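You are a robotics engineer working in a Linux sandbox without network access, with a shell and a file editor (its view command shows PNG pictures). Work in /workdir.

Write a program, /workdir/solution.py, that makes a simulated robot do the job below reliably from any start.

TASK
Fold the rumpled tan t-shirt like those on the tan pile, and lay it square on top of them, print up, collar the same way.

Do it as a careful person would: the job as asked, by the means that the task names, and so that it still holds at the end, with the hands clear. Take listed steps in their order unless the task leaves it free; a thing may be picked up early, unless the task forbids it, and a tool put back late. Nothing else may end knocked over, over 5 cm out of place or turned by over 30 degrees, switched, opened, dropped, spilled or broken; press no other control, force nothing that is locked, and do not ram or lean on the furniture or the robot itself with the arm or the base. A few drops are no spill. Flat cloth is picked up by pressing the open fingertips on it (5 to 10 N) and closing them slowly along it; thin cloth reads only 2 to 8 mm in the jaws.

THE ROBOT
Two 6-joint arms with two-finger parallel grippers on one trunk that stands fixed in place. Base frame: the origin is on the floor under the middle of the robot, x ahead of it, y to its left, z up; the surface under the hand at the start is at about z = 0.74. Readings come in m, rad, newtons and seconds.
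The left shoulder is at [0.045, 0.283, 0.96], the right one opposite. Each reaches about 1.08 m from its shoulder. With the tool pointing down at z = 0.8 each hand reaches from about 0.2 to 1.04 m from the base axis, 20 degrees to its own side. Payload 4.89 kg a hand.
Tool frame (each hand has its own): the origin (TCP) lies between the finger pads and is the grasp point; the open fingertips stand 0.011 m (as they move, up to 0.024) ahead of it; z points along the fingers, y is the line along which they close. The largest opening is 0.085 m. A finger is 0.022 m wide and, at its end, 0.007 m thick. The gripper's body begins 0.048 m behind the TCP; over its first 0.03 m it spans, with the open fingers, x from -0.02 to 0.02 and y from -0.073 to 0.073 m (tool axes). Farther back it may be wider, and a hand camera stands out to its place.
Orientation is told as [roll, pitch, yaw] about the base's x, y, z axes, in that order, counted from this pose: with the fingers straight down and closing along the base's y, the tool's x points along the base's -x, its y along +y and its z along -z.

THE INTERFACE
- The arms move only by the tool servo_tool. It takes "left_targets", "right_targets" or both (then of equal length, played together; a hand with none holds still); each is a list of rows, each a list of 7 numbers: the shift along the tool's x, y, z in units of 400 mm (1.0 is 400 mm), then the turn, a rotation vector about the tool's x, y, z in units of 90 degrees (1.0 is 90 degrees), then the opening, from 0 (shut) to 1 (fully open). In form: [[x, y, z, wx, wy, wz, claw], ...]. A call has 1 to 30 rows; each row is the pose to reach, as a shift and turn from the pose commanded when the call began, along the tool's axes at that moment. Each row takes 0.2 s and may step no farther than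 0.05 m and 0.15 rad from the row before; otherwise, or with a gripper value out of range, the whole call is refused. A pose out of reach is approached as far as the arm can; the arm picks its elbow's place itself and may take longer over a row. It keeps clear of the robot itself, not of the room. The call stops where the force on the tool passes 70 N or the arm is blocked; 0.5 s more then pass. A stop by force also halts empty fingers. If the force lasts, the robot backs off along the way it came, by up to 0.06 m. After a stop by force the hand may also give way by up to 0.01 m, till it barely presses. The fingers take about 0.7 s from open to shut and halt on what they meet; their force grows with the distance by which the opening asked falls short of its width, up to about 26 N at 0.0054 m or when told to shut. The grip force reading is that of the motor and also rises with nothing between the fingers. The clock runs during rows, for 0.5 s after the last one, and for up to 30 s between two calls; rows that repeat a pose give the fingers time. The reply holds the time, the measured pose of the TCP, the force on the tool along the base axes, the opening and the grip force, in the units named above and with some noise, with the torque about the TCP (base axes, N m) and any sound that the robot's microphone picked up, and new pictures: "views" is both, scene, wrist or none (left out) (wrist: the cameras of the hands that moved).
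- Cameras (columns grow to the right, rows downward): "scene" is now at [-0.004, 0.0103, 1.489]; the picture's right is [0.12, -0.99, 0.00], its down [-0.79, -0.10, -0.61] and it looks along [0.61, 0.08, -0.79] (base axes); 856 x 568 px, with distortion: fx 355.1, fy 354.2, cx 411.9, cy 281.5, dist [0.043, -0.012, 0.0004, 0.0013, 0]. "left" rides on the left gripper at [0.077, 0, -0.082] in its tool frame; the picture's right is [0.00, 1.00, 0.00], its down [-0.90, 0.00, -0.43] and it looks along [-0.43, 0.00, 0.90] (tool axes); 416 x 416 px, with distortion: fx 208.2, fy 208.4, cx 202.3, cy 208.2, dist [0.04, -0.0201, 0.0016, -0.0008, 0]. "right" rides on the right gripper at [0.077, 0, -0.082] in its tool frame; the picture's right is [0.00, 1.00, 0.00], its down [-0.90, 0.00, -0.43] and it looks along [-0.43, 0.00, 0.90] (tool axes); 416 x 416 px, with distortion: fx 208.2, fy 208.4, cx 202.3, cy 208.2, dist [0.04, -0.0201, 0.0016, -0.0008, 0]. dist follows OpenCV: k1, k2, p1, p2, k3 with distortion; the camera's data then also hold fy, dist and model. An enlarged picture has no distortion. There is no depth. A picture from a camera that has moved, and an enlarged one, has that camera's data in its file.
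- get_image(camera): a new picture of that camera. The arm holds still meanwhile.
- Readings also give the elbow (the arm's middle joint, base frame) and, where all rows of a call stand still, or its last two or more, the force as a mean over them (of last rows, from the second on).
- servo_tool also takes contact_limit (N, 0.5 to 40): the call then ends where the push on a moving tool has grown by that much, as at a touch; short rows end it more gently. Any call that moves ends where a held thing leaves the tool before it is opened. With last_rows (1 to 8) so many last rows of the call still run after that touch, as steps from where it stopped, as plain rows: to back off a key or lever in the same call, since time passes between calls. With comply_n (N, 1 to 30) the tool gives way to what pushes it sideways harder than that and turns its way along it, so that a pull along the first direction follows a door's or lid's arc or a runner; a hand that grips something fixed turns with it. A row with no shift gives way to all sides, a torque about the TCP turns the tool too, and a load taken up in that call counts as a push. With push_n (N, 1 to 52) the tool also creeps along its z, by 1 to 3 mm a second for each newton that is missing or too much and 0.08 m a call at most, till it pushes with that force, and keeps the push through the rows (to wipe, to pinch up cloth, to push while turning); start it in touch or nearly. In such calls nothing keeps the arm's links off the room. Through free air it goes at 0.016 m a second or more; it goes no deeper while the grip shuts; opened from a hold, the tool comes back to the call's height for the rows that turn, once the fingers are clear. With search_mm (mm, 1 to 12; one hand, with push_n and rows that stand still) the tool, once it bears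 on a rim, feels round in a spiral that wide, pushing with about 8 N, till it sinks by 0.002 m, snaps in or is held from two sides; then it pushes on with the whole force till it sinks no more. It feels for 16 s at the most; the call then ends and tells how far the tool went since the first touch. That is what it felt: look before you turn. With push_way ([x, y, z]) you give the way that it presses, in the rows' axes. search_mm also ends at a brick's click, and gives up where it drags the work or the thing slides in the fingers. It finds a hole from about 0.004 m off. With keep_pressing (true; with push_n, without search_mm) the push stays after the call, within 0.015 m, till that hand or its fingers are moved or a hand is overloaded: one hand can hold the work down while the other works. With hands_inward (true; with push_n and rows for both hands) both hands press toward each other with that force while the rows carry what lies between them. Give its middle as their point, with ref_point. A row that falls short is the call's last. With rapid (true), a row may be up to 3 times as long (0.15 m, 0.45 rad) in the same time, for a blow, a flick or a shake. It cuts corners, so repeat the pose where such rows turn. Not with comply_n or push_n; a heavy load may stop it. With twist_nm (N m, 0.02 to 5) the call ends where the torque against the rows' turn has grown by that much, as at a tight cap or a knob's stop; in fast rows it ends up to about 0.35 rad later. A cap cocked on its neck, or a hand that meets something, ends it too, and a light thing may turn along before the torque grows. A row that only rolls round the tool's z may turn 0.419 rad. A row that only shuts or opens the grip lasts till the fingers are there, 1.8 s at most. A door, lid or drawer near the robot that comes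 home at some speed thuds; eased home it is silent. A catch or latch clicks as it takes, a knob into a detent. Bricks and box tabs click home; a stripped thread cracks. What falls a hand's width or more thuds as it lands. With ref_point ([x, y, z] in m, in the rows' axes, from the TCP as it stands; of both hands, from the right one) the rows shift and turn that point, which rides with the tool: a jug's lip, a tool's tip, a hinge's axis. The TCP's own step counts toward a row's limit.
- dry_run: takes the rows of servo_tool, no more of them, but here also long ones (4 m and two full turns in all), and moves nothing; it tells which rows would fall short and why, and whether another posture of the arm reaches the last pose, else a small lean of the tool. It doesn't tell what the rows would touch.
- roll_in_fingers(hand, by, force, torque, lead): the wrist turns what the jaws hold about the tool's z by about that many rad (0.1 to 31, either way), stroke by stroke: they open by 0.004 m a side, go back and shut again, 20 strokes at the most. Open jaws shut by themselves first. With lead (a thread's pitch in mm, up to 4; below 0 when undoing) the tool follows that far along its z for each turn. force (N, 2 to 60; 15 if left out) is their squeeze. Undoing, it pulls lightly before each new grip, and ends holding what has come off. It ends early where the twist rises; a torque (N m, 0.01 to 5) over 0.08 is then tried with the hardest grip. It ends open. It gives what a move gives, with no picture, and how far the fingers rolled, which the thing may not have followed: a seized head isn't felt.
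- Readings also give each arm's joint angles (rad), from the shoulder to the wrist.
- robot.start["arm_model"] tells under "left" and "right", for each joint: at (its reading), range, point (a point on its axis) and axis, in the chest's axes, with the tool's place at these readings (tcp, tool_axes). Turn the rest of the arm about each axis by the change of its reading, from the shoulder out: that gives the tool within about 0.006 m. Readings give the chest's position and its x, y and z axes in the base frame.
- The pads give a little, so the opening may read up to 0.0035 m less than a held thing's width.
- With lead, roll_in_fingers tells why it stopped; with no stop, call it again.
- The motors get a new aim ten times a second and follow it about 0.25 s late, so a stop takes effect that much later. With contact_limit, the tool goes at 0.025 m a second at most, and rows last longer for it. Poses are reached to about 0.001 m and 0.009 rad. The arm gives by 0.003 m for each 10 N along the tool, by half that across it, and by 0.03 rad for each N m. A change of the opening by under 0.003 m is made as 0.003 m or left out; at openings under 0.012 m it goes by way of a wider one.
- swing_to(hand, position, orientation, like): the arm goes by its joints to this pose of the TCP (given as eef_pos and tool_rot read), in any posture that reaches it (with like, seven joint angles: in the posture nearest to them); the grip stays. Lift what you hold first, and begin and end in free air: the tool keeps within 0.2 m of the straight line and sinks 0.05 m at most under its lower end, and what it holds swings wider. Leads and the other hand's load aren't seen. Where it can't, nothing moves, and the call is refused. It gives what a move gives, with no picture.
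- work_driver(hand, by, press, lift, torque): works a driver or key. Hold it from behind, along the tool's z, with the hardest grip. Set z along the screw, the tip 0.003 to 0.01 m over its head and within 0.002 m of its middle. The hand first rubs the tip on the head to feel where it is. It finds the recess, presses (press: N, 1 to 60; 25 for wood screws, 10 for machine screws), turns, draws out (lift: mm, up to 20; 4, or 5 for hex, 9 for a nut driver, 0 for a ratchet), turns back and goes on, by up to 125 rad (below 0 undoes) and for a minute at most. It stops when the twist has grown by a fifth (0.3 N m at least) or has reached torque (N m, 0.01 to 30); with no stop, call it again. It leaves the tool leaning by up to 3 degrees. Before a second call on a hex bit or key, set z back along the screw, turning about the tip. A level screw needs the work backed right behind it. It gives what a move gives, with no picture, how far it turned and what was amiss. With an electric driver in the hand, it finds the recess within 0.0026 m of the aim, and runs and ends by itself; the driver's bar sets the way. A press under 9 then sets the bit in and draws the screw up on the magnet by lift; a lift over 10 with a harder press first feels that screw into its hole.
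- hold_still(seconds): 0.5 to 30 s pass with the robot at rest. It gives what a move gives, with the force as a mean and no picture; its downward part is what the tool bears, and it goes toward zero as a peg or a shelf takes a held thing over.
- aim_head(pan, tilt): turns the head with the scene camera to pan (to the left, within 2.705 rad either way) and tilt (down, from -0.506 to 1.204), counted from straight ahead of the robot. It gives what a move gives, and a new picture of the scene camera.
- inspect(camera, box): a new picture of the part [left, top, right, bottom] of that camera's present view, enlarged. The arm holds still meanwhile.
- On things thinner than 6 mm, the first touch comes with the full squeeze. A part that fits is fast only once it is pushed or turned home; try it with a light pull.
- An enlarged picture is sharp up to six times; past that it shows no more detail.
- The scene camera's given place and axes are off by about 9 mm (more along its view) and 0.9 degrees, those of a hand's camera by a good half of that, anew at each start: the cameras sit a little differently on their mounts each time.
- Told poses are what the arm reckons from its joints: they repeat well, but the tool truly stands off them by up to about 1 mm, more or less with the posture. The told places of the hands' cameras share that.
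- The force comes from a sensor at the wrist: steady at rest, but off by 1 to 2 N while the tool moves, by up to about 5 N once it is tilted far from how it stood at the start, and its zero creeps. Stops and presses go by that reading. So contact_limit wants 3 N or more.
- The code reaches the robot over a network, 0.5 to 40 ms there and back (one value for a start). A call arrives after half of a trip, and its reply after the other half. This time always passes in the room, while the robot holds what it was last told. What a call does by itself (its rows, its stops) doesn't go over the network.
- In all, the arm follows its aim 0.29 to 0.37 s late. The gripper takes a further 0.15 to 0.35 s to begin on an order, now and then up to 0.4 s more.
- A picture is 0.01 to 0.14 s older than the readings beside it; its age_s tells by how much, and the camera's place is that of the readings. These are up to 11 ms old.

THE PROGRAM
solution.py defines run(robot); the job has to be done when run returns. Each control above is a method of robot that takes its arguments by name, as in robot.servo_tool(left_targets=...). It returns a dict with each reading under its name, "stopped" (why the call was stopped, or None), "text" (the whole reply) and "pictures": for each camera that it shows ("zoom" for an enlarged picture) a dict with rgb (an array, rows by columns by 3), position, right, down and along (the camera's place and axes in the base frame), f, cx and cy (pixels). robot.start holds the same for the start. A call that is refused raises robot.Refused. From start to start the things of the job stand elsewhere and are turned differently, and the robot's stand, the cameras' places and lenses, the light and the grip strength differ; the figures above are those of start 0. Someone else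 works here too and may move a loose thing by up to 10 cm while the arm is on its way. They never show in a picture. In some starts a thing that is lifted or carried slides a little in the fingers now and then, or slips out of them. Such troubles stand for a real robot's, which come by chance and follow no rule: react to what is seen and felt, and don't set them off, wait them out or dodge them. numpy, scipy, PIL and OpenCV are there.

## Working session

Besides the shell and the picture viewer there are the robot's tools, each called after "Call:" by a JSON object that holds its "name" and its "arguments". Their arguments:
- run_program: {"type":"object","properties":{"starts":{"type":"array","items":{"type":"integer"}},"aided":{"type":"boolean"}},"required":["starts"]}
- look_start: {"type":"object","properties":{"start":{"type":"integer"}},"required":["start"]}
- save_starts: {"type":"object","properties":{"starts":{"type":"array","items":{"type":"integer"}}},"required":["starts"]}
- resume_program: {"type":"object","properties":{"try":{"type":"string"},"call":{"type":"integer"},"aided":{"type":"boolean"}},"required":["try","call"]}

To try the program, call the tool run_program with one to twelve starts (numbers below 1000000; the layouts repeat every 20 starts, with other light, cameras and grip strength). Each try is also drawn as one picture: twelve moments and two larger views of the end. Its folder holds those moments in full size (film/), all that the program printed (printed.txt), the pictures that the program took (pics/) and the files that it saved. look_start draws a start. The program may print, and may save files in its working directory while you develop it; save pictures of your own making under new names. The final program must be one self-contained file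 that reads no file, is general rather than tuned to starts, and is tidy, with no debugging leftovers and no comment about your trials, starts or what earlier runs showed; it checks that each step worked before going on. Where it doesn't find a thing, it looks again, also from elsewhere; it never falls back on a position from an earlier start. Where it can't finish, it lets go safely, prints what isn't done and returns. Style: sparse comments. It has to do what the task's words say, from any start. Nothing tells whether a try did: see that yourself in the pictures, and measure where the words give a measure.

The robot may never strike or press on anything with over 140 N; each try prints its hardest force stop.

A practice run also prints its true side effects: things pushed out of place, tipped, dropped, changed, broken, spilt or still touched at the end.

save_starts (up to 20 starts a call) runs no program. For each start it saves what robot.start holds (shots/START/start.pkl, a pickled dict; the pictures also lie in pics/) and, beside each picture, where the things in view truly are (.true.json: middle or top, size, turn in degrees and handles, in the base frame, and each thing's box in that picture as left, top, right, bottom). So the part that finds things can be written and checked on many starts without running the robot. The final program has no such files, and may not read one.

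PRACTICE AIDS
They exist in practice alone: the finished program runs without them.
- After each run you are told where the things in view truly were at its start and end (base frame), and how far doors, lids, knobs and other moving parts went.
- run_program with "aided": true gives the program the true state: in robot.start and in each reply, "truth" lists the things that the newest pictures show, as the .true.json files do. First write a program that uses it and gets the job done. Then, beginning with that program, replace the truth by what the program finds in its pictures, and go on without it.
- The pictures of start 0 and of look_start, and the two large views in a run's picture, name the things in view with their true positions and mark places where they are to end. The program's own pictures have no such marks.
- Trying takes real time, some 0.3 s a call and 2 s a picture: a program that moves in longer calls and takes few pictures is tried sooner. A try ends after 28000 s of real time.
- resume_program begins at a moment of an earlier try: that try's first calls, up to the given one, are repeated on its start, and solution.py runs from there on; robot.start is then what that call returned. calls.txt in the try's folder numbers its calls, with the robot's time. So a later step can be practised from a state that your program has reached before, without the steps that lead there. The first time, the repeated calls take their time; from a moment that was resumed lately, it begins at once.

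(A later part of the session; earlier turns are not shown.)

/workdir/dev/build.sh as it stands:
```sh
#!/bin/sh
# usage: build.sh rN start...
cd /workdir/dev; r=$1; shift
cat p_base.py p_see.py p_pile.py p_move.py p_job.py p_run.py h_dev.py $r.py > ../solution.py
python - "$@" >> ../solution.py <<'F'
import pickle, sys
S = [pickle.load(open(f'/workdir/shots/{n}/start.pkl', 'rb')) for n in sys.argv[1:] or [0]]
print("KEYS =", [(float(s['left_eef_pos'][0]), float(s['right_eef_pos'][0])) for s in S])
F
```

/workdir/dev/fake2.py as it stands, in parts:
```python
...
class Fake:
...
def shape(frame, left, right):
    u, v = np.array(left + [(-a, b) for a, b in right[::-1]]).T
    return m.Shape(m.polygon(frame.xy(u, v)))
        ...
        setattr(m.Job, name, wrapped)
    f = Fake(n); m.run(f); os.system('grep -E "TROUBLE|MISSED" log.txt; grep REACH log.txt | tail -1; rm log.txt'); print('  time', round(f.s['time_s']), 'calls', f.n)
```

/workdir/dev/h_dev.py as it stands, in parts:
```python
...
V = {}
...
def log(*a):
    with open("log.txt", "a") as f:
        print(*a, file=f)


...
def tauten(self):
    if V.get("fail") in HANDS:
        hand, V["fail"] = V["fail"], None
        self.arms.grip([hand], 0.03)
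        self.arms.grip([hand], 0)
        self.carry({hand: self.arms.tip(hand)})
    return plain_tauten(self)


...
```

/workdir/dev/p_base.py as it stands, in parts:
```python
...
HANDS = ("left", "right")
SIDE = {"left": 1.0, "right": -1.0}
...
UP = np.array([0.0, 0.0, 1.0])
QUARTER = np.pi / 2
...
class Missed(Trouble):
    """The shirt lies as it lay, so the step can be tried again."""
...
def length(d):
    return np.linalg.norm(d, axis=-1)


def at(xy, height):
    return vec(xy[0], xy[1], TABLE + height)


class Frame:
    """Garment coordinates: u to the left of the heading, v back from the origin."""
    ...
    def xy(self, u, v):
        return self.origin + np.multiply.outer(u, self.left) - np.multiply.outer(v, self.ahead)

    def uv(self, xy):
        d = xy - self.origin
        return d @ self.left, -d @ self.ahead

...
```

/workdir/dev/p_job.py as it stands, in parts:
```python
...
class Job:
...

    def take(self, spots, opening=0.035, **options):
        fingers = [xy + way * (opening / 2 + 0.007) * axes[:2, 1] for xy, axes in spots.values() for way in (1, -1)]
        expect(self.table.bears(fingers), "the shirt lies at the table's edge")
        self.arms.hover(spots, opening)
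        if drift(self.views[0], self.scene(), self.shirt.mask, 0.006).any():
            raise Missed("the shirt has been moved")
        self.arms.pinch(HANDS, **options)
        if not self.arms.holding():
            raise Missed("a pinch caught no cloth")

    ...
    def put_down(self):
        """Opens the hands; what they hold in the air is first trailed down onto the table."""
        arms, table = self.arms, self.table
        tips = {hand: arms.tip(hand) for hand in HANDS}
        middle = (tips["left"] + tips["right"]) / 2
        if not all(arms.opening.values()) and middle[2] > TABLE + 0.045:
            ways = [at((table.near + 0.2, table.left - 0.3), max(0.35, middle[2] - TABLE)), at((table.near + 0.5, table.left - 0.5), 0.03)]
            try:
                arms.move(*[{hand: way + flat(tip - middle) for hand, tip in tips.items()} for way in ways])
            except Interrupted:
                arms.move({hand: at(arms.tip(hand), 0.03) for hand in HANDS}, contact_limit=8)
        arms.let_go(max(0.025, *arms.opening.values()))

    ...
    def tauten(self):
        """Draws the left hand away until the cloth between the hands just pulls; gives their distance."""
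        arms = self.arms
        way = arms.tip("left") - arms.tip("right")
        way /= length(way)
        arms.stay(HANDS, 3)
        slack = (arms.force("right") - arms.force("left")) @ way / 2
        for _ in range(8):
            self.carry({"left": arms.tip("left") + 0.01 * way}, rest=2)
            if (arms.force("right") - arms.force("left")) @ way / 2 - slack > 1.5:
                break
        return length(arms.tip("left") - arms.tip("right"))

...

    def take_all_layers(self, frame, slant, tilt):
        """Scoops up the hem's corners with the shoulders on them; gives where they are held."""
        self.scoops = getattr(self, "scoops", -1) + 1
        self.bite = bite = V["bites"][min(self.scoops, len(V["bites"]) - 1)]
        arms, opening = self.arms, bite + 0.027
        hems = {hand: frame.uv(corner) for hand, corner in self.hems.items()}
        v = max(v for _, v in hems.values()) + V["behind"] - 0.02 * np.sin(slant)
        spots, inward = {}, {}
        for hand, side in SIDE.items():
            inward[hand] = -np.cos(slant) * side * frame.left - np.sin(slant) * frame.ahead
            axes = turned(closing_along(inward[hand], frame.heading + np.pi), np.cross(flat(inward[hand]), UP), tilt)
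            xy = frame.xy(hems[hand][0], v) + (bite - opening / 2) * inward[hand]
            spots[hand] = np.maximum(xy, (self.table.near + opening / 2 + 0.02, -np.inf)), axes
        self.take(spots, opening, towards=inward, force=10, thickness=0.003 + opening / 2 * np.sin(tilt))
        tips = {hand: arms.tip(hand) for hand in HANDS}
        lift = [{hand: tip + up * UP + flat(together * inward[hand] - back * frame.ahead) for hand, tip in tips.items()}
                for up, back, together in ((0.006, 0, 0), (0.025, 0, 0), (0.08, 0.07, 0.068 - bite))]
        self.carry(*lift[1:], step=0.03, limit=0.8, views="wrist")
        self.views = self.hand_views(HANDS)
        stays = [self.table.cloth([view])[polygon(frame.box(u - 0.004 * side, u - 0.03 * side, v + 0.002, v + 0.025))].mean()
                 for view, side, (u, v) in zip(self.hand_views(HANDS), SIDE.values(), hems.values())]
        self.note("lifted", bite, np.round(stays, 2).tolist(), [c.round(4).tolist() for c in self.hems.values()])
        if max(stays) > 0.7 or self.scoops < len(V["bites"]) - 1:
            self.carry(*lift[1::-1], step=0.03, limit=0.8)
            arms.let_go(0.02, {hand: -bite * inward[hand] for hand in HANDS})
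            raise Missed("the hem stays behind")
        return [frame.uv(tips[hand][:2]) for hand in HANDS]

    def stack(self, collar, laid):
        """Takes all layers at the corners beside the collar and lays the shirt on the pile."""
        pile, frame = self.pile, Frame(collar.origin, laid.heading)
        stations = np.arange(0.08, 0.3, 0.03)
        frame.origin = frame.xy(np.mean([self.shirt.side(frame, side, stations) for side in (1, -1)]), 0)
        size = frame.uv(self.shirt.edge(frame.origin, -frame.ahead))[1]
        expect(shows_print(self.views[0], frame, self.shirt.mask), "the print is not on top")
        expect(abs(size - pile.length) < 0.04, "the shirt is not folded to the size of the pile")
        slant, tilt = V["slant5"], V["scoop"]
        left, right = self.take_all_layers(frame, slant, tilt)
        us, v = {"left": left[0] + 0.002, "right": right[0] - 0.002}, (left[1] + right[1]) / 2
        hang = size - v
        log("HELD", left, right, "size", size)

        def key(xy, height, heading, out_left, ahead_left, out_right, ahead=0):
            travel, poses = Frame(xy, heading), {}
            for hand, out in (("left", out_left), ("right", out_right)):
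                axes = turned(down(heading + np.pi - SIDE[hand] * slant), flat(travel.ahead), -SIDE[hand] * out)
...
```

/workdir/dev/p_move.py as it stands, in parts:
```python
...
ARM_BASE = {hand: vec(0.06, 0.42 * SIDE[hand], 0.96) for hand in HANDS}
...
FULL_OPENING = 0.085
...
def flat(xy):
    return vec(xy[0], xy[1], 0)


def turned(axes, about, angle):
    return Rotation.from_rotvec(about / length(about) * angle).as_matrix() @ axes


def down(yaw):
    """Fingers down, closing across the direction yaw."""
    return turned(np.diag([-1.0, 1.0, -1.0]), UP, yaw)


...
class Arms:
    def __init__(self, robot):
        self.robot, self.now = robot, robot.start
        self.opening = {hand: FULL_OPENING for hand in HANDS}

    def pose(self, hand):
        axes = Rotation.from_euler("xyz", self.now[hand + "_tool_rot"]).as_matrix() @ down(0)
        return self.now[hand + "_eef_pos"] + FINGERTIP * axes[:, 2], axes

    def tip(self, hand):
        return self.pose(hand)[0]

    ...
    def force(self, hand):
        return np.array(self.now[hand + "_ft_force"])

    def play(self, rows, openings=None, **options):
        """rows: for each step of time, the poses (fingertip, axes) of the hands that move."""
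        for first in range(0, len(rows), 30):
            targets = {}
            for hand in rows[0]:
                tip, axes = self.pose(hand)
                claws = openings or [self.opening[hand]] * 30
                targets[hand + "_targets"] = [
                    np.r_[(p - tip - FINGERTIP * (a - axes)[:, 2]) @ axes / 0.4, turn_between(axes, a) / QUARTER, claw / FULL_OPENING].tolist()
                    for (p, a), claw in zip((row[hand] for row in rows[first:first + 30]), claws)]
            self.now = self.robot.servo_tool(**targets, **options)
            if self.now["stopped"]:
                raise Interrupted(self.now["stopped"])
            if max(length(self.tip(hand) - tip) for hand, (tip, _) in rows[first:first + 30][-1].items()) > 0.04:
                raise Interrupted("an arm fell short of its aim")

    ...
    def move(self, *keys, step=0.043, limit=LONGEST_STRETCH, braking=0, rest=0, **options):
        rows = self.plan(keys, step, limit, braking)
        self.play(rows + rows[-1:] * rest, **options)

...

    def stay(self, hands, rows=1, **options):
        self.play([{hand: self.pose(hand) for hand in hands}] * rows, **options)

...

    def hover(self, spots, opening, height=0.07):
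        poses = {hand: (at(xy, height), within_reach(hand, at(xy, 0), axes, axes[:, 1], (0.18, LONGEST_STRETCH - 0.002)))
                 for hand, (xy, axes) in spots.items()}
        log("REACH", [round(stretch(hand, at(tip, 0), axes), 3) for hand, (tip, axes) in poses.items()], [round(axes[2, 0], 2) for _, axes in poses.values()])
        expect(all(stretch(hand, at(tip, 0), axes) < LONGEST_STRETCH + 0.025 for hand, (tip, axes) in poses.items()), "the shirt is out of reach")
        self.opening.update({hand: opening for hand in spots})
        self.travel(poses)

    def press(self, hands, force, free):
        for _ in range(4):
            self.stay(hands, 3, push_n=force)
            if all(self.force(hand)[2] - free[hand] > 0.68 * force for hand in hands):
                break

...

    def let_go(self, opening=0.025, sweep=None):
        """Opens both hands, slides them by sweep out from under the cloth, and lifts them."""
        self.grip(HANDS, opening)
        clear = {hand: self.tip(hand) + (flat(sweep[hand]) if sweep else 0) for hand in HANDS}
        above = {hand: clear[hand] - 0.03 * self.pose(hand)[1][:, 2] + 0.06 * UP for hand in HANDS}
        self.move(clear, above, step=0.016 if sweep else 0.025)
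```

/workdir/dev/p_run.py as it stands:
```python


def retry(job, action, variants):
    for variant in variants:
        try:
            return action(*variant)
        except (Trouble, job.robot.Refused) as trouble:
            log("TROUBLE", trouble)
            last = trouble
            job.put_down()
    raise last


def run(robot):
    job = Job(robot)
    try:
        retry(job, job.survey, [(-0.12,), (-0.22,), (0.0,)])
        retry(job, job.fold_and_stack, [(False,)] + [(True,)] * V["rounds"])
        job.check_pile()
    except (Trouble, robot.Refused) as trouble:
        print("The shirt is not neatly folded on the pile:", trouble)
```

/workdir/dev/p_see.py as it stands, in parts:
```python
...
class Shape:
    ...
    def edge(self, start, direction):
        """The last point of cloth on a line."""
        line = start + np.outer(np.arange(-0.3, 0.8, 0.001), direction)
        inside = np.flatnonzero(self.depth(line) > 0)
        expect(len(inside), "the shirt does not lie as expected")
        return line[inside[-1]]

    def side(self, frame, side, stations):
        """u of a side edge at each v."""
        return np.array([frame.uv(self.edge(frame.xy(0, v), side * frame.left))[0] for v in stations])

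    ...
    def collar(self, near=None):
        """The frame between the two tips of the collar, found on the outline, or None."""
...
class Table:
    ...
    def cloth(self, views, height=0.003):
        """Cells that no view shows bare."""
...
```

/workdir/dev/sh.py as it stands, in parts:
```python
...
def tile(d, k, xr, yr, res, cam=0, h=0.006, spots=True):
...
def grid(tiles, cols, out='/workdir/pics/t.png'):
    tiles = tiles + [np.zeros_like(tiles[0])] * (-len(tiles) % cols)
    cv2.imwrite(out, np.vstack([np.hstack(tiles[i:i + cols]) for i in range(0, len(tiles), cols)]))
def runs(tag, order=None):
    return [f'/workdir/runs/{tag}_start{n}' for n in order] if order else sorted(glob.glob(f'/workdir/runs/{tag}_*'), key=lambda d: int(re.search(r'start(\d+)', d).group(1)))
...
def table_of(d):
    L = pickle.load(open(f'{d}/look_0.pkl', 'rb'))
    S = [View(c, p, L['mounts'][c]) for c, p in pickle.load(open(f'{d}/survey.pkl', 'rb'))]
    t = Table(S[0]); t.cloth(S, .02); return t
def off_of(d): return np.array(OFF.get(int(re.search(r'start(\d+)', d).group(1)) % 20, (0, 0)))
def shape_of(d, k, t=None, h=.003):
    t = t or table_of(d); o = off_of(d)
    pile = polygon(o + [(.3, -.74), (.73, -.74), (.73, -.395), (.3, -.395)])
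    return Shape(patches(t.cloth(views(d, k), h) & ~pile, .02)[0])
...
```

```bash
cd /workdir; for d in 015_start85 015_start89 014_start69 015_start99 015_start88 015_start95 014_start67 014_start71; do echo $d; grep -h "PILE\|CHECK\|HELD" runs/$d/log.txt | sed 's/np.float64//g' | cut -c1-220; grep -h "stack/carry/move" runs/$d/log.txt | tail -1 | cut -c1-200; done; cat > /tmp/a.py <<'E'
exec(open('/workdir/dev/sh.py').read())
R=runs('015',[85,89,99,88])+runs('014',[69,67,71,74])
grid([tile(d,'end',(0.28,0.74),(-0.79,-0.34),0.0012,cam=1,h=.05) for d in R],4)
E
python /tmp/a.py
```

```text
015_start85
PILE 0.034 0.2888789772987366 0.3571128845214844 [ 0.7373029  -0.60524825] 0.035279256983740126 TABLE 0.3240000009536743 1.0214999914169312 0.3855000138282776
HELD ((0.11304636332841468), (0.09739660915863717)) ((-0.10351618545215156), (0.09676083371338955)) size 0.3690000000000006
CHECK 0.066 0.2997959554195404 0.35039347410202026 [-0.01   0.     0.007 -0.004] [0.014 0.008 0.002 0.007]
69 stack/carry/move t=189.8 real=2984 | l [0.628, -0.485, 0.813] F=[-1.0, 2.4, 4.8] o=7.4 g=19.0 | r [0.637, -0.725, 0.816] F=[-1.4, -1.9, 2.4] o=5.9 g=5.9 
015_start89
PILE 0.03 0.28899070620536804 0.3599069118499756 [ 0.74064987 -0.60551784] 0.02984178111758462 TABLE 0.3269999921321869 1.0230000019073486 0.3840000033378601
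HELD ((0.1040136736455335), (0.09295922562485155)) ((-0.10801613132565298), (0.09311317144675563)) size 0.3630000000000006
CHECK 0.060000000000000005 0.29767224192619324 0.3542698323726654 [-0.003  0.006  0.014  0.006] [0.014 0.007 0.001 0.008]
67 stack/carry/move t=173.3 real=2187 | l [0.63, -0.484, 0.809] F=[-3.4, 2.9, 5.8] o=7.2 g=18.4 | r [0.639, -0.721, 0.814] F=[-2.0, 1.0, 1.6] o=6.1 g=19.7 
014_start69
PILE 0.034 0.2859560251235962 0.35786595940589905 [ 0.73845186 -0.60625524] 0.017541834303810067 TABLE 0.3240000009536743 1.0125000476837158 0.3840000033378601
HELD ((0.0998314377641009), (0.09995443406786277)) ((-0.1018276835688492), (0.0969338547501365)) size 0.36500000000000055
CHECK 0.076 0.28465428948402405 0.3438001275062561 [0.002 0.001 0.004 0.006] [0.017 0.014 0.    0.003]
71 stack/carry/move t=184.7 real=2524 | l [0.629, -0.485, 0.813] F=[-0.9, -0.5, 9.9] o=6.5 g=23.6 | r [0.635, -0.715, 0.819] F=[0.3, 0.0, 0.5] o=4.8 g=27.8 
015_start99
PILE 0.034 0.2905956506729126 0.36162859201431274 [ 0.79056461 -0.5540589 ] 0.02298461360560511 TABLE 0.37049999833106995 1.0755000114440918 0.43799999356269836
HELD ((0.10320683257827665), (0.08831117668917271)) ((-0.1014335878054625), (0.08488089781794571)) size 0.35000000000000053
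CHECK 0.058 0.29772090911865234 0.35778969526290894 [-0.011 -0.004  0.017  0.01 ] [ 0.012 -0.005 -0.01   0.008]
70 stack/carry/move t=186.4 real=2634 | l [0.683, -0.443, 0.812] F=[-3.1, -0.4, 9.5] o=6.6 g=21.7 | r [0.688, -0.672, 0.816] F=[-0.9, -3.9, 2.4] o=6.6 g=6.5 
015_start88
PILE 0.03 0.2886812686920166 0.35930001735687256 [ 0.68964113 -0.55818721] 0.017239445885896654 TABLE 0.2745000123977661 0.9645000100135803 0.4334999918937683
HELD ((0.10715394690348966), (0.09664021927117702)) ((-0.10043338711914451), (0.09343926935789383)) size 0.3660000000000006
CHECK 0.054 0.2984999418258667 0.3554999530315399 [-0.007  0.003  0.009 -0.001] [ 0.008  0.003 -0.001  0.004]
71 stack/carry/move t=189.7 real=3262 | l [0.585, -0.446, 0.813] F=[-1.4, -1.4, 5.0] o=6.4 g=14.9 | r [0.587, -0.674, 0.814] F=[-1.5, -2.2, 8.4] o=4.4 g=42.1 
015_start95
PILE 0.026000000000000002 0.2945593297481537 0.36532506346702576 [ 0.69449493 -0.5562859 ] 0.023804709096159726 TABLE 0.2745000123977661 0.9735000133514404 0.4334999918937683
HELD ((0.10746742166102088), (0.09587899286852773)) ((-0.1013006076373004), (0.09201422070348102)) size 0.35800000000000054
CHECK 0.060000000000000005 0.30965420603752136 0.35233786702156067 [-0.016 -0.001  0.015  0.   ] [ 0.016  0.002 -0.011  0.003]
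126 stack/carry/move t=330.9 real=3999 | l [0.585, -0.444, 0.811] F=[-3.7, -1.7, 7.8] o=6.9 g=10.4 | r [0.586, -0.672, 0.81] F=[-5.1, -3.7, 10.9] o=6.9 g=9.2 
014_start67
PILE 0.036000000000000004 0.28546085953712463 0.35414919257164 [ 0.78534078 -0.55304135] 0.03569936648451133 TABLE 0.3734999895095825 1.0709999799728394 0.4320000112056732
HELD ((0.09842370840942372), (0.10676609718864441)) ((-0.10976515707773417), (0.10509910403736342)) size 0.3690000000000006
CHECK 0.062000000000000006 0.30334699153900146 0.3579273819923401 [-0.009  0.008 -0.005 -0.022] [0.003 0.014 0.018 0.007]
70 stack/carry/move t=185.6 real=2338 | l [0.679, -0.44, 0.815] F=[-2.2, -0.7, -0.1] o=6.7 g=8.8 | r [0.689, -0.674, 0.822] F=[-0.4, 0.8, 2.0] o=5.8 g=14.5 
014_start71
PILE 0.032 0.2907237708568573 0.3597344756126404 [ 0.69084447 -0.60498807] 0.03446933768138205 TABLE 0.2745000123977661 0.9735000133514404 0.3840000033378601
HELD ((0.10750390521633969), (0.09456576874563956)) ((-0.11950780618535994), (0.09287052919318835)) size 0.3630000000000006
CHECK 0.068 0.3036971986293793 0.3483041524887085 [-0.007  0.006  0.01  -0.003] [ 0.015  0.011 -0.001  0.003]
69 stack/carry/move t=186.3 real=2504 | l [0.588, -0.486, 0.815] F=[-1.8, 0.7, 1.5] o=6.5 g=15.2 | r [0.595, -0.738, 0.816] F=[-1.4, 0.5, 1.8] o=3.2 g=36.7 
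```

View /workdir/pics/t.png

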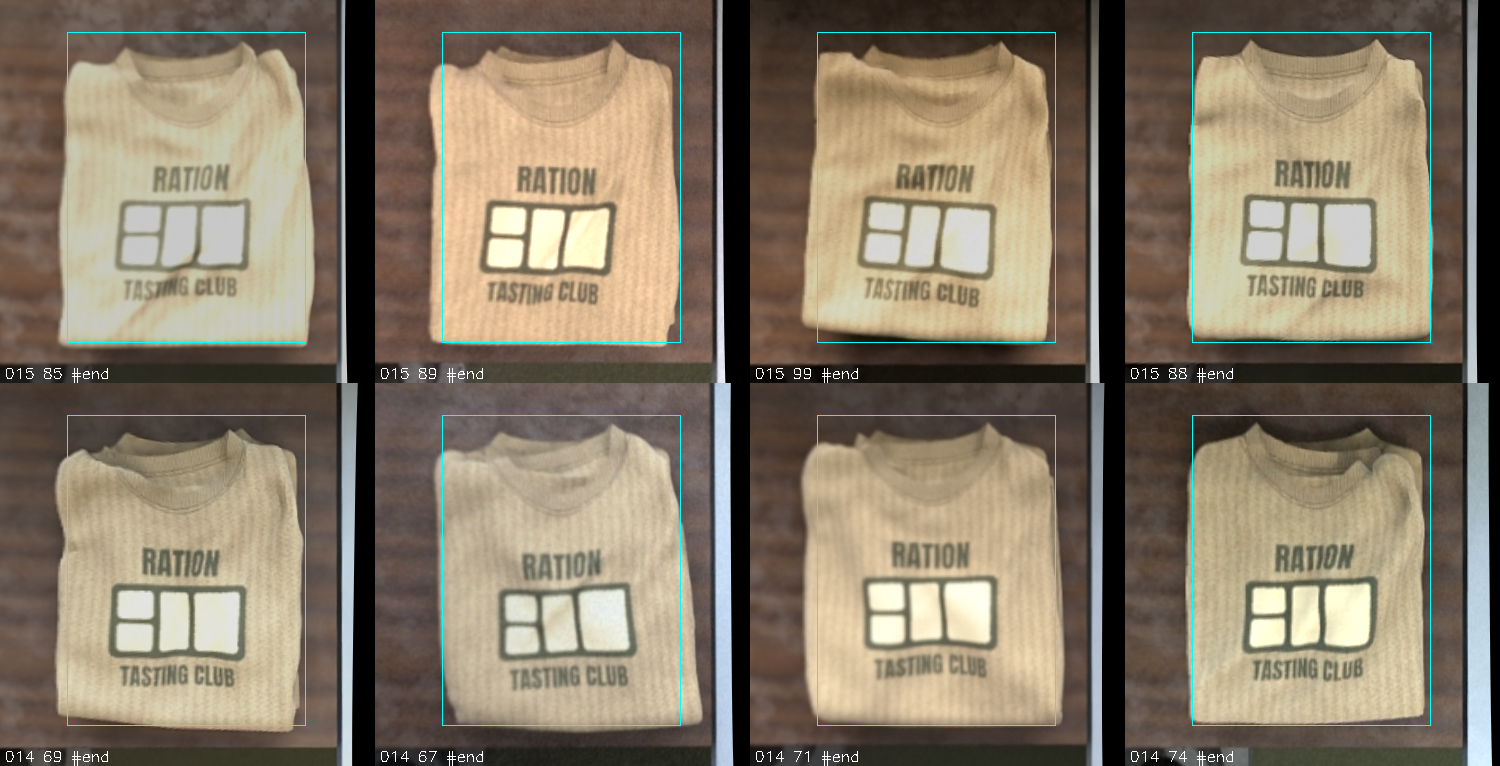

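```bash
cd /workdir; cat > /tmp/a.py <<'E'
exec(open('/workdir/dev/sh.py').read())
def last_looks(d):
    L=open(d+'/log.txt').read().splitlines()
    ks=[i for i,l in enumerate(L) if l.startswith('SPOTS')]
    held=[i for i,l in enumerate(L) if l.startswith('NOTE lifted')]
    if not held: return None
    i=max(k for k in ks if k<held[0]); k=int(L[i].split()[1])
    return k
R=runs('015',[84,93,87,91,85,88,89,99,95])+runs('014',[67,69,71,74,76,77,78,80,82,83])
A=[]
for d in R:
    k=last_looks(d); t=table_of(d)
    S=shape_of(d,k-1,t); P=shape_of(d,k,t,h=.006)
    o=off_of(d)
    c=P.collar(Frame(o+(.5,.39),QUARTER)); 
    st=np.arange(.1,.63,.04); cs=S.collar(Frame(o+(.5,-.37),-QUARTER))
    if not c or not cs: print(d,'no collar'); continue
    f0=Frame(cs.origin,-QUARTER); sk=np.polyfit(st,(S.side(f0,1,st)+S.side(f0,-1,st))/2,1)[0]
    f=Frame(c.origin,QUARTER-sk); f0=Frame(cs.origin,-QUARTER-sk)
    hv=[f.uv(S.edge(f.xy(u,.2),f.ahead))[1] for u in (.1,-.1)]
    row=[S.side(f,1,[.11,.3]),S.side(f,-1,[.11,.3]),P.side(f,1,[.09,.2,.3]),P.side(f,-1,[.09,.2,.3]),hv,S.side(f0,-1,[.09,.2,.35,.5,.66]),S.side(f0,1,[.09,.2,.35,.5,.66])]
    print(d[-11:],*[(np.array(r)*1000).round().astype(int) for r in row]); A.append(np.hstack(row))
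A=np.array(A)*1000
print(A[:9].mean(0).round()); print(A[9:].mean(0).round())
E
python /tmp/a.py
```

```text
015_start84 [125 122] [-135 -140] [139 133 128] [-142 -144 -143] [81 80] [-130 -132 -130 -131 -136] [128 136 133 132 126]
015_start93 [119 115] [-135 -142] [128 129 129] [-138 -140 -140] [83 83] [-123 -120 -120 -122 -126] [125 130 131 134 129]
015_start87 [124 125] [-127 -132] [136 137 130] [-131 -136 -129] [86 83] [-133 -129 -131 -134 -134] [113 119 126 126 119]
015_start91 [126 124] [-130 -137] [130 129 130] [-142 -140 -139] [83 84] [-126 -126 -130 -131 -132] [119 127 130 129 124]
015_start85 [148 146] [-121 -124] [151 147 146] [-128 -136 -132] [82 79] [-135 -136 -140 -142 -146] [111 121 126 127 123]
015_start88 [129 125] [-133 -134] [136 132 130] [-133 -136 -137] [80 79] [-124 -124 -126 -132 -136] [118 122 125 129 126]
015_start89 [131 127] [-131 -130] [135 136 137] [-132 -133 -132] [82 75] [-135 -131 -132 -133 -139] [117 126 129 125 124]
015_start99 [132 121] [-127 -129] [130 128 134] [-133 -129 -126] [75 75] [-133 -137 -134 -133 -144] [110 114 117 117 114]
015_start95 [128 122] [-132 -133] [139 129 130] [-141 -143 -141] [79 75] [-128 -128 -126 -124 -132] [126 134 130 135 128]
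014_start67 [124 122] [-138 -141] [139 142 128] [-145 -142 -141] [81 92] [-129 -132 -132 -134 -136] [123 128 128 127 126]
014_start69 [124 124] [-131 -136] [133 132 132] [-137 -140 -140] [76 83] [-130 -130 -132 -132 -133] [121 124 125 129 122]
014_start71 [128 128] [-152 -151] [145 140 137] [-153 -154 -150] [80 76] [-135 -134 -140 -141 -139] [135 141 143 142 139]
014_start74 [127 121] [-126 -131] [136 129 126] [-139 -132 -139] [85 80] [-126 -125 -123 -125 -132] [126 131 134 128 123]
014_start76 [132 135] [-122 -128] [136 143 141] [-136 -132 -127] [89 87] [-132 -133 -130 -135 -135] [119 124 127 127 124]
014_start77 [139 138] [-127 -136] [148 153 150] [-134 -136 -137] [77 74] [-134 -134 -134 -138 -139] [123 126 131 132 127]
014_start78 [122 122] [-132 -140] [130 124 129] [-143 -145 -141] [74 75] [-130 -129 -131 -130 -130] [129 130 131 133 122]
014_start80 [133 129] [-126 -134] [136 133 135] [-133 -138 -135] [87 85] [-130 -132 -134 -135 -139] [122 125 129 129 123]
014_start82 [147 150] [-113 -122] [158 147 153] [-123 -130 -131] [83 77] [-140 -137 -142 -143 -142] [112 121 128 126 118]
014_start83 [131 130] [-125 -126] [138 138 136] [-127 -134 -135] [77 81] [-128 -124 -127 -127 -127] [127 130 133 130 129]
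[ 129.  125. -130. -133.  136.  133.  133. -136. -137. -135.   81.   79.
 -130. -129. -130. -131. -136.  119.  125.  127.  128.  124.]
[ 131.  130. -129. -135.  140.  138.  137. -137. -138. -138.   81.   81.
 -131. -131. -133. -134. -135.  124.  128.  131.  130.  125.]
```

```bash
cd /workdir; python - <<'E'
p='dev/p_job.py'; s=open(p).read()
def rep(a,b):
    global s
    assert s.count(a)==1,(s.count(a),a); s=s.replace(a,b)
rep('''    def take(self, spots, opening=0.035, **options):
''','''    def approach(self, spots, opening):
''')
rep('''        self.arms.pinch(HANDS, **options)
''','''
    def take(self, spots, opening=0.035, **options):
        self.approach(spots, opening)
        self.arms.pinch(**options)
''')
rep('''    def take_all_layers(''','''    def draw_nearer(self, frame, size):
        """Slides the folded shirt toward the pile, with the fingertips pressed on it by the fold."""
        arms = self.arms
        self.approach({hand: (frame.xy(0.1 * side, size - 0.035), down(frame.heading + np.pi)) for hand, side in SIDE.items()}, 0.03)
        arms.press(V["slide"], 0.008)
        arms.move({hand: arms.tip(hand) - flat(0.12 * frame.ahead) for hand in HANDS}, step=0.012, push_n=V["slide"])
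        arms.let_go(0.03)

    def take_all_layers(''')
rep('''        slant, tilt = V["slant5"], V["scoop"]
''','''        moved, laid.origin = collar.origin - laid.origin, collar.origin
        if length(moved) > 0.04:
            self.hems = {hand: corner + moved for hand, corner in self.hems.items()}
        if length(self.hems["right"] - ARM_BASE["right"][:2]) > V["reach"]:
            self.draw_nearer(frame, size)
            raise Missed("the far corner is out of reach")
        slant, tilt = V["slant5"], V["scoop"]
''')
open(p,'w').write(s)

p='dev/p_move.py'; s=open(p).read()
a=s.index("    def stay("); b=s.index("    def hover(")
s=s[:a]+'''    def stay(self, rows=1, **options):
        self.play([{hand: self.pose(hand) for hand in HANDS}] * rows, **options)

    def grip(self, opening, **options):
        self.opening = opening
        self.stay(**options)

'''+s[b:]
a=s.index("    def press("); b=s.index("    def let_go(")
s=s[:a]+'''    def press(self, force, thickness):
        """From a hover: presses the fingertips on the cloth."""
        free = {hand: self.force(hand)[2] for hand in HANDS}
        self.move({hand: at(self.tip(hand), thickness + 0.011 * abs(self.pose(hand)[1][2, 0])) for hand in HANDS}, step=0.014)
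        for _ in range(4):
            self.stay(3, push_n=force)
            if all(self.force(hand)[2] - free[hand] > 0.6 * force for hand in HANDS):
                break

    def pinch(self, force=8, thickness=0.004, towards=None):
        """Shuts the pressed fingertips along the cloth; the finger on the side that towards gives stays in its place."""
        self.press(force, thickness)
        if towards:
            gaps = np.linspace(self.opening, 0.014, 2 + int(self.opening / 0.009))[1:].tolist()
            ways = {hand: flat(towards[hand]) - abs(self.pose(hand)[1][2, 1]) * UP for hand in HANDS}
            self.play([{hand: (self.tip(hand) + ways[hand] * (self.opening - gap) / 2, self.pose(hand)[1]) for hand in HANDS}
                       for gap in gaps], gaps, push_n=force)
        self.grip(0, push_n=force)

'''+s[b:]
rep("self.grip(HANDS, opening)","self.grip(opening)")
rep("self.opening.update({hand: opening for hand in spots})","self.opening = opening")
rep("self.opening = {hand: FULL_OPENING for hand in HANDS}","self.opening = FULL_OPENING")
rep("claws = openings or [self.opening[hand]] * 30","claws = openings or [self.opening] * 30")
rep("> 0.6 * force","> 0.68 * force")
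open(p,'w').write(s)
p='dev/p_job.py'; s=open(p).read()
rep("if not all(arms.opening.values()) and middle","if arms.opening == 0 and middle")
rep("max(0.025, *arms.opening.values())","max(0.025, arms.opening)")
rep("arms.stay(HANDS, 3)","arms.stay(3)")
open(p,'w').write(s)
p='dev/h_dev.py'; s=open(p).read()
rep('''        self.arms.grip([hand], 0.03)
        self.arms.grip([hand], 0)
''','''        for claw in (0.03, 0):
            self.arms.play([{hand: self.arms.pose(hand)}], [claw])
''')
open(p,'w').write(s)
p='dev/fake2.py'; s=open(p).read()
rep('''    f = Fake(n);''','''    if not hasattr(m, 'dn'): m.dn = m.Job.draw_nearer
    def dn(self, frame, size):
        m.dn(self, frame, size); state['shape'] = shape(m.Frame(frame.xy(0, .12), frame.heading), Q, Q)
    m.Job.draw_nearer = dn
    f = Fake(n);''')
open(p,'w').write(s)
E
cat > dev/r13.py <<'E'


OPTIONS = dict(rounds=0, flap=0.097, inside=0.042, f2=9, u2=0.139, near=0.133, W=0.264, u3=0.31, hem=0.08,
               bites=[0.044], behind=0.016, slant5=0.15, scoop=0.14, start5=0.035, clear5=0.055, ahead5=0.55, last5=0.014,
               slide=9, reach=0.95)
E
dev/build.sh r13 0 && python dev/fake2.py 0 5 7 10 11 12 18 2>&1 | cut -c1-170
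```

```text
REACH [np.float64(0.186), np.float64(0.794)] [np.float64(0.0), np.float64(0.25)]
REACH [np.float64(0.215), np.float64(0.793)] [np.float64(0.0), np.float64(0.08)]
MISSED the far corner is out of reach
REACH [np.float64(0.3), np.float64(0.795)] [np.float64(0.0), np.float64(0.0)]
MISSED the far corner is out of reach
REACH [np.float64(0.221), np.float64(0.789)] [np.float64(0.0), np.float64(0.0)]
REACH [np.float64(0.21), np.float64(0.793)] [np.float64(0.0), np.float64(0.06)]
MISSED the far corner is out of reach
MISSED the far corner is out of reach
REACH [np.float64(0.311), np.float64(0.783)] [np.float64(0.0), np.float64(0.0)]
start 0 [0 0]
  53 stack/take_all_layers n=4 clear 0.028 (6, 6, 3) st 0.226..0.765 q6 2.12 sinq5 0.96 [0.44 0.22 0.85] 8 [0.59 0.21 0.85] 17
  54 attempt/stack n=30 clear 0.039 (6, 6, 0) st 0.315..0.772 q6 2.37 sinq5 0.71 [ 0.3  -0.46  1.12] 47 [ 0.29 -0.67  1.12] 0
The shirt is not neatly folded on the pile: the shirt is not on the pile
  time 158 calls 63
start 5 [ 0.05 -0.05]
  53 stack/take_all_layers n=4 clear 0.022 (6, 6, 3) st 0.253..0.764 q6 2.09 sinq5 0.99 [0.44 0.17 0.85] 8 [0.59 0.17 0.85] 9
  54 attempt/stack n=30 clear 0.035 (6, 6, 0) st 0.346..0.799 q6 2.28 sinq5 0.68 [ 0.34 -0.5   1.12] 51 [ 0.34 -0.71  1.12] 0
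  56 attempt/stack n=17 clear 0.116 (4, 0, 1) st 0.430..0.810 q6 2.52 sinq5 0.69 [ 0.62 -0.49  0.81] 61 [ 0.63 -0.71  0.82] 35
  57 grip/stay n=1 clear 0.151 (6, 6, 0) st 0.461..0.810 q6 2.52 sinq5 0.82 [ 0.62 -0.49  0.81] 61 [ 0.63 -0.71  0.82] 35
The shirt is not neatly folded on the pile: the shirt is not on the pile
  time 160 calls 63
start 7 [0.1 0. ]
  48 approach/hover n=25 clear 0.008 (4, 4, 24) st 0.431..0.746 q6 2.06 sinq5 1.00 [0.47 0.06 0.83] 0 [0.67 0.06 0.83] 0
  49 draw_nearer/press n=5 clear 0.008 (4, 4, 0) st 0.433..0.669 q6 2.06 sinq5 1.00 [0.47 0.06 0.77] 0 [0.67 0.06 0.77] 0
  50 press/stay n=3 clear 0.008 (4, 4, 0) st 0.433..0.664 q6 2.06 sinq5 1.00 [0.47 0.06 0.77] 0 [0.67 0.06 0.77] 0
  51 dn/draw_nearer n=11 clear -0.013 (4, 4, 10) st 0.441..0.657 q6 2.05 sinq5 1.00 [ 0.47 -0.06  0.77] 0 [ 0.67 -0.06  0.77] 0
  52 grip/stay n=1 clear -0.013 (4, 4, 0) st 0.521..0.595 q6 1.91 sinq5 1.00 [ 0.47 -0.06  0.77] 0 [ 0.67 -0.06  0.77] 0
  53 draw_nearer/let_go n=4 clear -0.013 (4, 4, 0) st 0.524..0.610 q6 1.91 sinq5 1.00 [ 0.47 -0.06  0.86] 0 [ 0.67 -0.06  0.86] 0
  54 grip/stay n=1 clear -0.013 (4, 4, 0) st 0.538..0.610 q6 1.91 sinq5 1.00 [ 0.47 -0.06  0.86] 0 [ 0.67 -0.06  0.86] 0
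  55 put_down/let_go n=4 clear -0.013 (4, 4, 0) st 0.544..0.637 q6 1.91 sinq5 1.00 [ 0.47 -0.06  0.95] 0 [ 0.67 -0.06  0.95] 0
  56 look/views_from n=25 clear 0.014 (4, 4, 0) st 0.469..0.770 q6 1.76 sinq5 1.00 [0.77 0.22 1.16] 0 [ 0.77 -0.2   1.16] 0
  62 stack/take_all_layers n=4 clear 0.019 (6, 6, 3) st 0.335..0.759 q6 2.01 sinq5 1.00 [0.49 0.1  0.85] 8 [0.64 0.1  0.85] 6
  63 attempt/stack n=30 clear 0.033 (6, 6, 0) st 0.426..0.800 q6 2.38 sinq5 0.68 [ 0.4  -0.45  1.12] 49 [ 0.39 -0.66  1.12] 0
  64 attempt/stack n=16 clear 0.119 (6, 6, 3) st 0.442..0.808 q6 2.57 sinq5 0.69 [ 0.68 -0.45  0.81] 61 [ 0.69 -0.67  0.82] 35
  65 grip/stay n=1 clear 0.150 (6, 6, 0) st 0.486..0.808 q6 2.57 sinq5 0.83 [ 0.68 -0.45  0.81] 61 [ 0.69 -0.67  0.82] 35
The shirt is not neatly folded on the pile: the shirt is not on the pile
  time 178 calls 71
start 10 [0.   0.05]
  11 attempt/spread n=25 clear 0.022 (1, 6, 22) st 0.439..0.794 q6 2.75 sinq5 0.88 [0.54 0.45 1.46] 29 [0.26 0.29 1.49] 47
  12 attempt/spread n=25 clear 0.027 (1, 6, 1) st 0.414..0.795 q6 2.72 sinq5 0.88 [ 0.83 -0.11  0.78] 11 [ 0.58 -0.28  0.78] 11
  49 approach/hover n=25 clear 0.022 (4, 4, 24) st 0.370..0.689 q6 2.16 sinq5 1.00 [0.41 0.11 0.83] 0 [0.61 0.11 0.83] 0
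  50 draw_nearer/press n=5 clear 0.022 (4, 4, 0) st 0.356..0.659 q6 2.16 sinq5 1.00 [0.41 0.11 0.77] 0 [0.61 0.11 0.77] 0
  51 press/stay n=3 clear 0.022 (4, 4, 0) st 0.356..0.653 q6 2.16 sinq5 1.00 [0.41 0.11 0.77] 0 [0.61 0.11 0.77] 0
  52 dn/draw_nearer n=11 clear 0.000 (4, 4, 10) st 0.363..0.645 q6 2.14 sinq5 1.00 [ 0.41 -0.01  0.77] 0 [ 0.61 -0.01  0.77] 0
  53 grip/stay n=1 clear 0.000 (4, 4, 0) st 0.445..0.574 q6 2.01 sinq5 1.00 [ 0.41 -0.01  0.77] 0 [ 0.61 -0.01  0.77] 0
  54 draw_nearer/let_go n=4 clear 0.000 (4, 4, 0) st 0.448..0.589 q6 2.01 sinq5 1.00 [ 0.41 -0.01  0.86] 0 [ 0.61 -0.01  0.86] 0
  55 grip/stay n=1 clear 0.000 (4, 4, 0) st 0.464..0.589 q6 2.01 sinq5 1.00 [ 0.41 -0.01  0.86] 0 [ 0.61 -0.01  0.86] 0
  56 put_down/let_go n=4 clear 0.000 (4, 4, 0) st 0.472..0.617 q6 2.01 sinq5 1.00 [ 0.41 -0.01  0.95] 0 [ 0.61 -0.01  0.95] 0
  57 look/views_from n=25 clear 0.007 (4, 4, 0) st 0.502..0.708 q6 1.87 sinq5 1.00 [0.67 0.27 1.16] 0 [ 0.67 -0.15  1.16] 0
  63 stack/take_all_layers n=4 clear 0.022 (6, 6, 3) st 0.257..0.766 q6 2.10 sinq5 1.00 [0.44 0.15 0.85] 8 [0.59 0.15 0.85] 8
  64 attempt/stack n=30 clear 0.035 (6, 6, 0) st 0.354..0.730 q6 2.48 sinq5 0.71 [ 0.3  -0.41  1.12] 47 [ 0.29 -0.62  1.12] 0
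The shirt is not neatly folded on the pile: the shirt is not on the pile
  time 183 calls 72
start 11 [ 0.   -0.05]
  53 stack/take_all_layers n=4 clear 0.022 (6, 6, 3) st 0.247..0.764 q6 2.10 sinq5 0.99 [0.44 0.17 0.85] 8 [0.59 0.17 0.85] 8
  54 attempt/stack n=30 clear 0.035 (6, 6, 0) st 0.342..0.798 q6 2.26 sinq5 0.70 [ 0.3  -0.51  1.12] 50 [ 0.29 -0.72  1.12] 0
The shirt is not neatly folded on the pile: the shirt is not on the pile
  time 159 calls 63
start 12 [0.1 0.1]
  11 attempt/spread n=25 clear 0.025 (1, 6, 21) st 0.546..0.797 q6 2.73 sinq5 0.84 [0.63 0.5  1.46] 34 [0.36 0.33 1.48] 59
  12 attempt/spread n=24 clear 0.029 (1, 6, 2) st 0.527..0.796 q6 2.70 sinq5 0.85 [ 0.93 -0.06  0.78] 24 [ 0.68 -0.23  0.78] 11
  45 attempt/fold_in_half n=25 clear 0.037 (4, 5, 14) st 0.333..0.796 q6 1.90 sinq5 0.99 [0.68 0.45 0.78] 14 [0.46 0.45 0.78] 14
  49 approach/hover n=25 clear 0.024 (4, 4, 24) st 0.384..0.768 q6 2.17 sinq5 1.00 [0.47 0.16 0.83] 0 [0.67 0.16 0.83] 0
  50 draw_nearer/press n=5 clear 0.024 (4, 4, 0) st 0.371..0.735 q6 2.17 sinq5 1.00 [0.47 0.16 0.77] 0 [0.67 0.16 0.77] 0
  51 press/stay n=3 clear 0.024 (4, 4, 0) st 0.371..0.730 q6 2.17 sinq5 1.00 [0.47 0.16 0.77] 0 [0.67 0.16 0.77] 0
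  52 dn/draw_nearer n=11 clear 0.005 (4, 4, 10) st 0.377..0.722 q6 2.16 sinq5 1.00 [0.47 0.04 0.77] 0 [0.67 0.04 0.77] 0
  53 grip/stay n=1 clear 0.005 (4, 4, 0) st 0.447..0.652 q6 2.04 sinq5 1.00 [0.47 0.04 0.77] 0 [0.67 0.04 0.77] 0
  54 draw_nearer/let_go n=4 clear 0.005 (4, 4, 2) st 0.450..0.665 q6 2.04 sinq5 1.00 [0.47 0.04 0.86] 0 [0.67 0.04 0.86] 0
  55 grip/stay n=1 clear 0.005 (4, 4, 0) st 0.466..0.665 q6 2.04 sinq5 1.00 [0.47 0.04 0.86] 0 [0.67 0.04 0.86] 0
  56 put_down/let_go n=4 clear 0.005 (4, 4, 0) st 0.473..0.690 q6 2.04 sinq5 1.00 [0.47 0.04 0.95] 0 [0.67 0.04 0.95] 0
  57 look/views_from n=25 clear 0.032 (4, 4, 0) st 0.465..0.795 q6 1.89 sinq5 1.00 [0.77 0.32 1.16] 0 [ 0.77 -0.1   1.16] 1
  58 approach/hover n=25 clear 0.005 (4, 4, 24) st 0.437..0.768 q6 2.04 sinq5 1.00 [0.47 0.04 0.83] 0 [0.67 0.04 0.83] 0
  59 draw_nearer/press n=5 clear 0.005 (4, 4, 0) st 0.446..0.658 q6 2.04 sinq5 1.00 [0.47 0.04 0.77] 0 [0.67 0.04 0.77] 0
  60 press/stay n=3 clear 0.005 (4, 4, 0) st 0.446..0.652 q6 2.04 sinq5 1.00 [0.47 0.04 0.77] 0 [0.67 0.04 0.77] 0
  61 dn/draw_nearer n=11 clear -0.016 (4, 4, 10) st 0.453..0.646 q6 2.03 sinq5 1.00 [ 0.47 -0.08  0.77] 0 [ 0.67 -0.08  0.77] 0
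  62 grip/stay n=1 clear -0.016 (4, 4, 0) st 0.535..0.586 q6 1.89 sinq5 1.00 [ 0.47 -0.08  0.77] 0 [ 0.67 -0.08  0.77] 0
  63 draw_nearer/let_go n=4 clear -0.016 (4, 4, 1) st 0.538..0.601 q6 1.89 sinq5 1.00 [ 0.47 -0.08  0.86] 0 [ 0.67 -0.08  0.86] 0
  64 grip/stay n=1 clear -0.016 (4, 4, 0) st 0.551..0.601 q6 1.89 sinq5 1.00 [ 0.47 -0.08  0.86] 0 [ 0.67 -0.08  0.86] 0
  65 put_down/let_go n=4 clear -0.016 (4, 4, 0) st 0.558..0.628 q6 1.89 sinq5 1.00 [ 0.47 -0.08  0.95] 0 [ 0.67 -0.08  0.95] 0
  66 look/views_from n=25 clear 0.010 (4, 4, 0) st 0.469..0.795 q6 1.74 sinq5 1.00 [0.77 0.32 1.16] 0 [ 0.77 -0.1   1.16] 1
  72 stack/take_all_layers n=4 clear 0.022 (6, 6, 3) st 0.345..0.758 q6 2.00 sinq5 1.00 [0.49 0.08 0.85] 8 [0.64 0.08 0.85] 8
  73 attempt/stack n=30 clear 0.034 (4, 4, 0) st 0.438..0.741 q6 2.57 sinq5 0.69 [ 0.4  -0.36  1.12] 47 [ 0.39 -0.57  1.12] 0
The shirt is not neatly folded on the pile: the shirt is not on the pile
  time 204 calls 81
start 18 [0.1  0.05]
  48 approach/hover n=25 clear 0.016 (4, 4, 24) st 0.414..0.777 q6 2.12 sinq5 1.00 [0.47 0.11 0.83] 0 [0.67 0.11 0.83] 0
  49 draw_nearer/press n=5 clear 0.016 (4, 4, 0) st 0.401..0.701 q6 2.12 sinq5 1.00 [0.47 0.11 0.77] 0 [0.67 0.11 0.77] 0
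  50 press/stay n=3 clear 0.016 (4, 4, 0) st 0.401..0.695 q6 2.12 sinq5 1.00 [0.47 0.11 0.77] 0 [0.67 0.11 0.77] 0
  51 dn/draw_nearer n=11 clear -0.004 (4, 4, 10) st 0.408..0.688 q6 2.10 sinq5 1.00 [ 0.47 -0.01  0.77] 0MISSED the far corner is out of reach
REACH [np.float64(0.273), np.float64(0.794)] [np.float64(0.0), np.float64(0.22)]
 [ 0.67 -0.01  0.77] 0
  52 grip/stay n=1 clear -0.004 (4, 4, 0) st 0.483..0.622 q6 1.98 sinq5 1.00 [ 0.47 -0.01  0.77] 0 [ 0.67 -0.01  0.77] 0
  53 draw_nearer/let_go n=4 clear -0.004 (4, 4, 0) st 0.486..0.636 q6 1.98 sinq5 1.00 [ 0.47 -0.01  0.86] 0 [ 0.67 -0.01  0.86] 0
  54 grip/stay n=1 clear -0.004 (4, 4, 0) st 0.501..0.636 q6 1.98 sinq5 1.00 [ 0.47 -0.01  0.86] 0 [ 0.67 -0.01  0.86] 0
  55 put_down/let_go n=4 clear -0.004 (4, 4, 2) st 0.508..0.662 q6 1.98 sinq5 1.00 [ 0.47 -0.01  0.95] 0 [ 0.67 -0.01  0.95] 0
  56 look/views_from n=25 clear 0.002 (4, 4, 0) st 0.538..0.784 q6 1.84 sinq5 1.00 [0.77 0.27 1.16] 0 [ 0.77 -0.15  1.16] 0
  62 stack/take_all_layers n=4 clear 0.027 (6, 6, 3) st 0.309..0.763 q6 2.02 sinq5 0.97 [0.49 0.15 0.85] 8 [0.64 0.15 0.85] 15
  63 attempt/stack n=30 clear 0.038 (6, 6, 0) st 0.397..0.779 q6 2.48 sinq5 0.69 [ 0.4  -0.41  1.12] 47 [ 0.39 -0.62  1.12] 0
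The shirt is not neatly folded on the pile: the shirt is not on the pile
  time 178 calls 71
```

Call:
{"name": "save_starts", "arguments": {"starts": [100,101,102,103,104,105,106,107,108,109,110,111,112,113,114,115,116,117,118,119]}}

```text
shots/100: start.pkl, pics/000_scene.true.json, pics/000_right.true.json, pics/000_left.true.json
shots/101: start.pkl, pics/000_scene.true.json, pics/000_right.true.json, pics/000_left.true.json
shots/102: start.pkl, pics/000_scene.true.json, pics/000_right.true.json, pics/000_left.true.json
shots/103: start.pkl, pics/000_scene.true.json, pics/000_right.true.json, pics/000_left.true.json
shots/104: start.pkl, pics/000_scene.true.json, pics/000_right.true.json, pics/000_left.true.json
shots/105: start.pkl, pics/000_scene.true.json, pics/000_right.true.json, pics/000_left.true.json
shots/106: start.pkl, pics/000_scene.true.json, pics/000_right.true.json, pics/000_left.true.json
shots/107: start.pkl, pics/000_scene.true.json, pics/000_right.true.json, pics/000_left.true.json
shots/108: start.pkl, pics/000_scene.true.json, pics/000_right.true.json, pics/000_left.true.json
shots/109: start.pkl, pics/000_scene.true.json, pics/000_right.true.json, pics/000_left.true.json
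shots/110: start.pkl, pics/000_scene.true.json, pics/000_right.true.json, pics/000_left.true.json
shots/111: start.pkl, pics/000_scene.true.json, pics/000_right.true.json, pics/000_left.true.json
shots/112: start.pkl, pics/000_scene.true.json, pics/000_right.true.json, pics/000_left.true.json
shots/113: start.pkl, pics/000_scene.true.json, pics/000_right.true.json, pics/000_left.true.json
shots/114: start.pkl, pics/000_scene.true.json, pics/000_right.true.json, pics/000_left.true.json
shots/115: start.pkl, pics/000_scene.true.json, pics/000_right.true.json, pics/000_left.true.json
shots/116: start.pkl, pics/000_scene.true.json, pics/000_right.true.json, pics/000_left.true.json
shots/117: start.pkl, pics/000_scene.true.json, pics/000_right.true.json, pics/000_left.true.json
shots/118: start.pkl, pics/000_scene.true.json, pics/000_right.true.json, pics/000_left.true.json
shots/119: start.pkl, pics/000_scene.true.json, pics/000_right.true.json, pics/000_left.true.json
```

```bash
cd /workdir; python - <<'E'
p='dev/p_job.py'; s=open(p).read()
def rep(a,b):
    global s
    assert s.count(a)==1,(s.count(a),a); s=s.replace(a,b)
rep('''        arms = self.arms
        self.approach({hand: (frame.xy(0.1 * side, size - 0.035), down(frame.heading + np.pi)) for hand, side in SIDE.items()}, 0.03)
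''','''        arms, upright = self.arms, down(frame.heading + np.pi)
        self.approach({hand: (frame.xy(0.1 * side, size - 0.035), turned(upright, flat(frame.ahead), -0.16 * side))
                       for hand, side in SIDE.items()}, 0.013)
''')
rep("flat(0.12 * frame.ahead)","flat(0.135 * frame.ahead)")
rep("arms.let_go(0.03)","arms.let_go(0.013)")
open(p,'w').write(s)
p='dev/fake2.py'; s=open(p).read()
rep("frame.xy(0, .12)","frame.xy(0, .135)")
open(p,'w').write(s)
E
sed -i 's/reach=0.95/reach=0.955/' dev/r13.py
dev/build.sh r13 0 && python dev/fake2.py 7 10 12 18 2>&1 | cut -c1-170 | grep -v "spread\|attempt/stack\|grip/stay"
```

```text
MISSED the far corner is out of reach
REACH [np.float64(0.309), np.float64(0.785)] [np.float64(0.0), np.float64(0.0)]
MISSED the far corner is out of reach
REACH [np.float64(0.229), np.float64(0.778)] [np.float64(0.0), np.float64(0.0)]
MISSED the far corner is out of reach
REACH [np.float64(0.257), np.float64(0.794)] [np.float64(0.0), np.float64(0.37)]
MISSED the far corner is out of reach
REACH [np.float64(0.281), np.float64(0.793)] [np.float64(0.0), np.float64(0.16)]
start 7 [0.1 0. ]
  62 stack/take_all_layers n=4 clear 0.022 (6, 6, 3) st 0.343..0.760 q6 2.00 sinq5 1.00 [0.49 0.09 0.85] 8 [0.64 0.09 0.85] 8
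The shirt is not neatly folded on the pile: the shirt is not on the pile
  time 178 calls 71
start 10 [0.   0.05]
  63 stack/take_all_layers n=4 clear 0.022 (6, 6, 3) st 0.266..0.755 q6 2.09 sinq5 1.00 [0.44 0.14 0.85] 8 [0.59 0.14 0.85] 8
The shirt is not neatly folded on the pile: the shirt is not on the pile
  time 183 calls 72
start 12 [0.1 0.1]
  45 attempt/fold_in_half n=25 clear 0.037 (4, 5, 14) st 0.333..0.796 q6 1.90 sinq5 0.99 [0.68 0.45 0.78] 14 [0.46 0.45 0.78] 14
  63 stack/take_all_layers n=4 clear 0.033 (6, 6, 3) st 0.293..0.763 q6 2.03 sinq5 0.92 [0.49 0.19 0.85] 8 [0.64 0.18 0.85] 24
The shirt is not neatly folded on the pile: the shirt is not on the pile
  time 184 calls 72
start 18 [0.1  0.05]
  63 stack/take_all_layers n=4 clear 0.025 (6, 6, 3) st 0.316..0.763 q6 2.01 sinq5 0.98 [0.49 0.14 0.85] 8 [0.64 0.13 0.85] 12
The shirt is not neatly folded on the pile: the shirt is not on the pile
  time 181 calls 72
```

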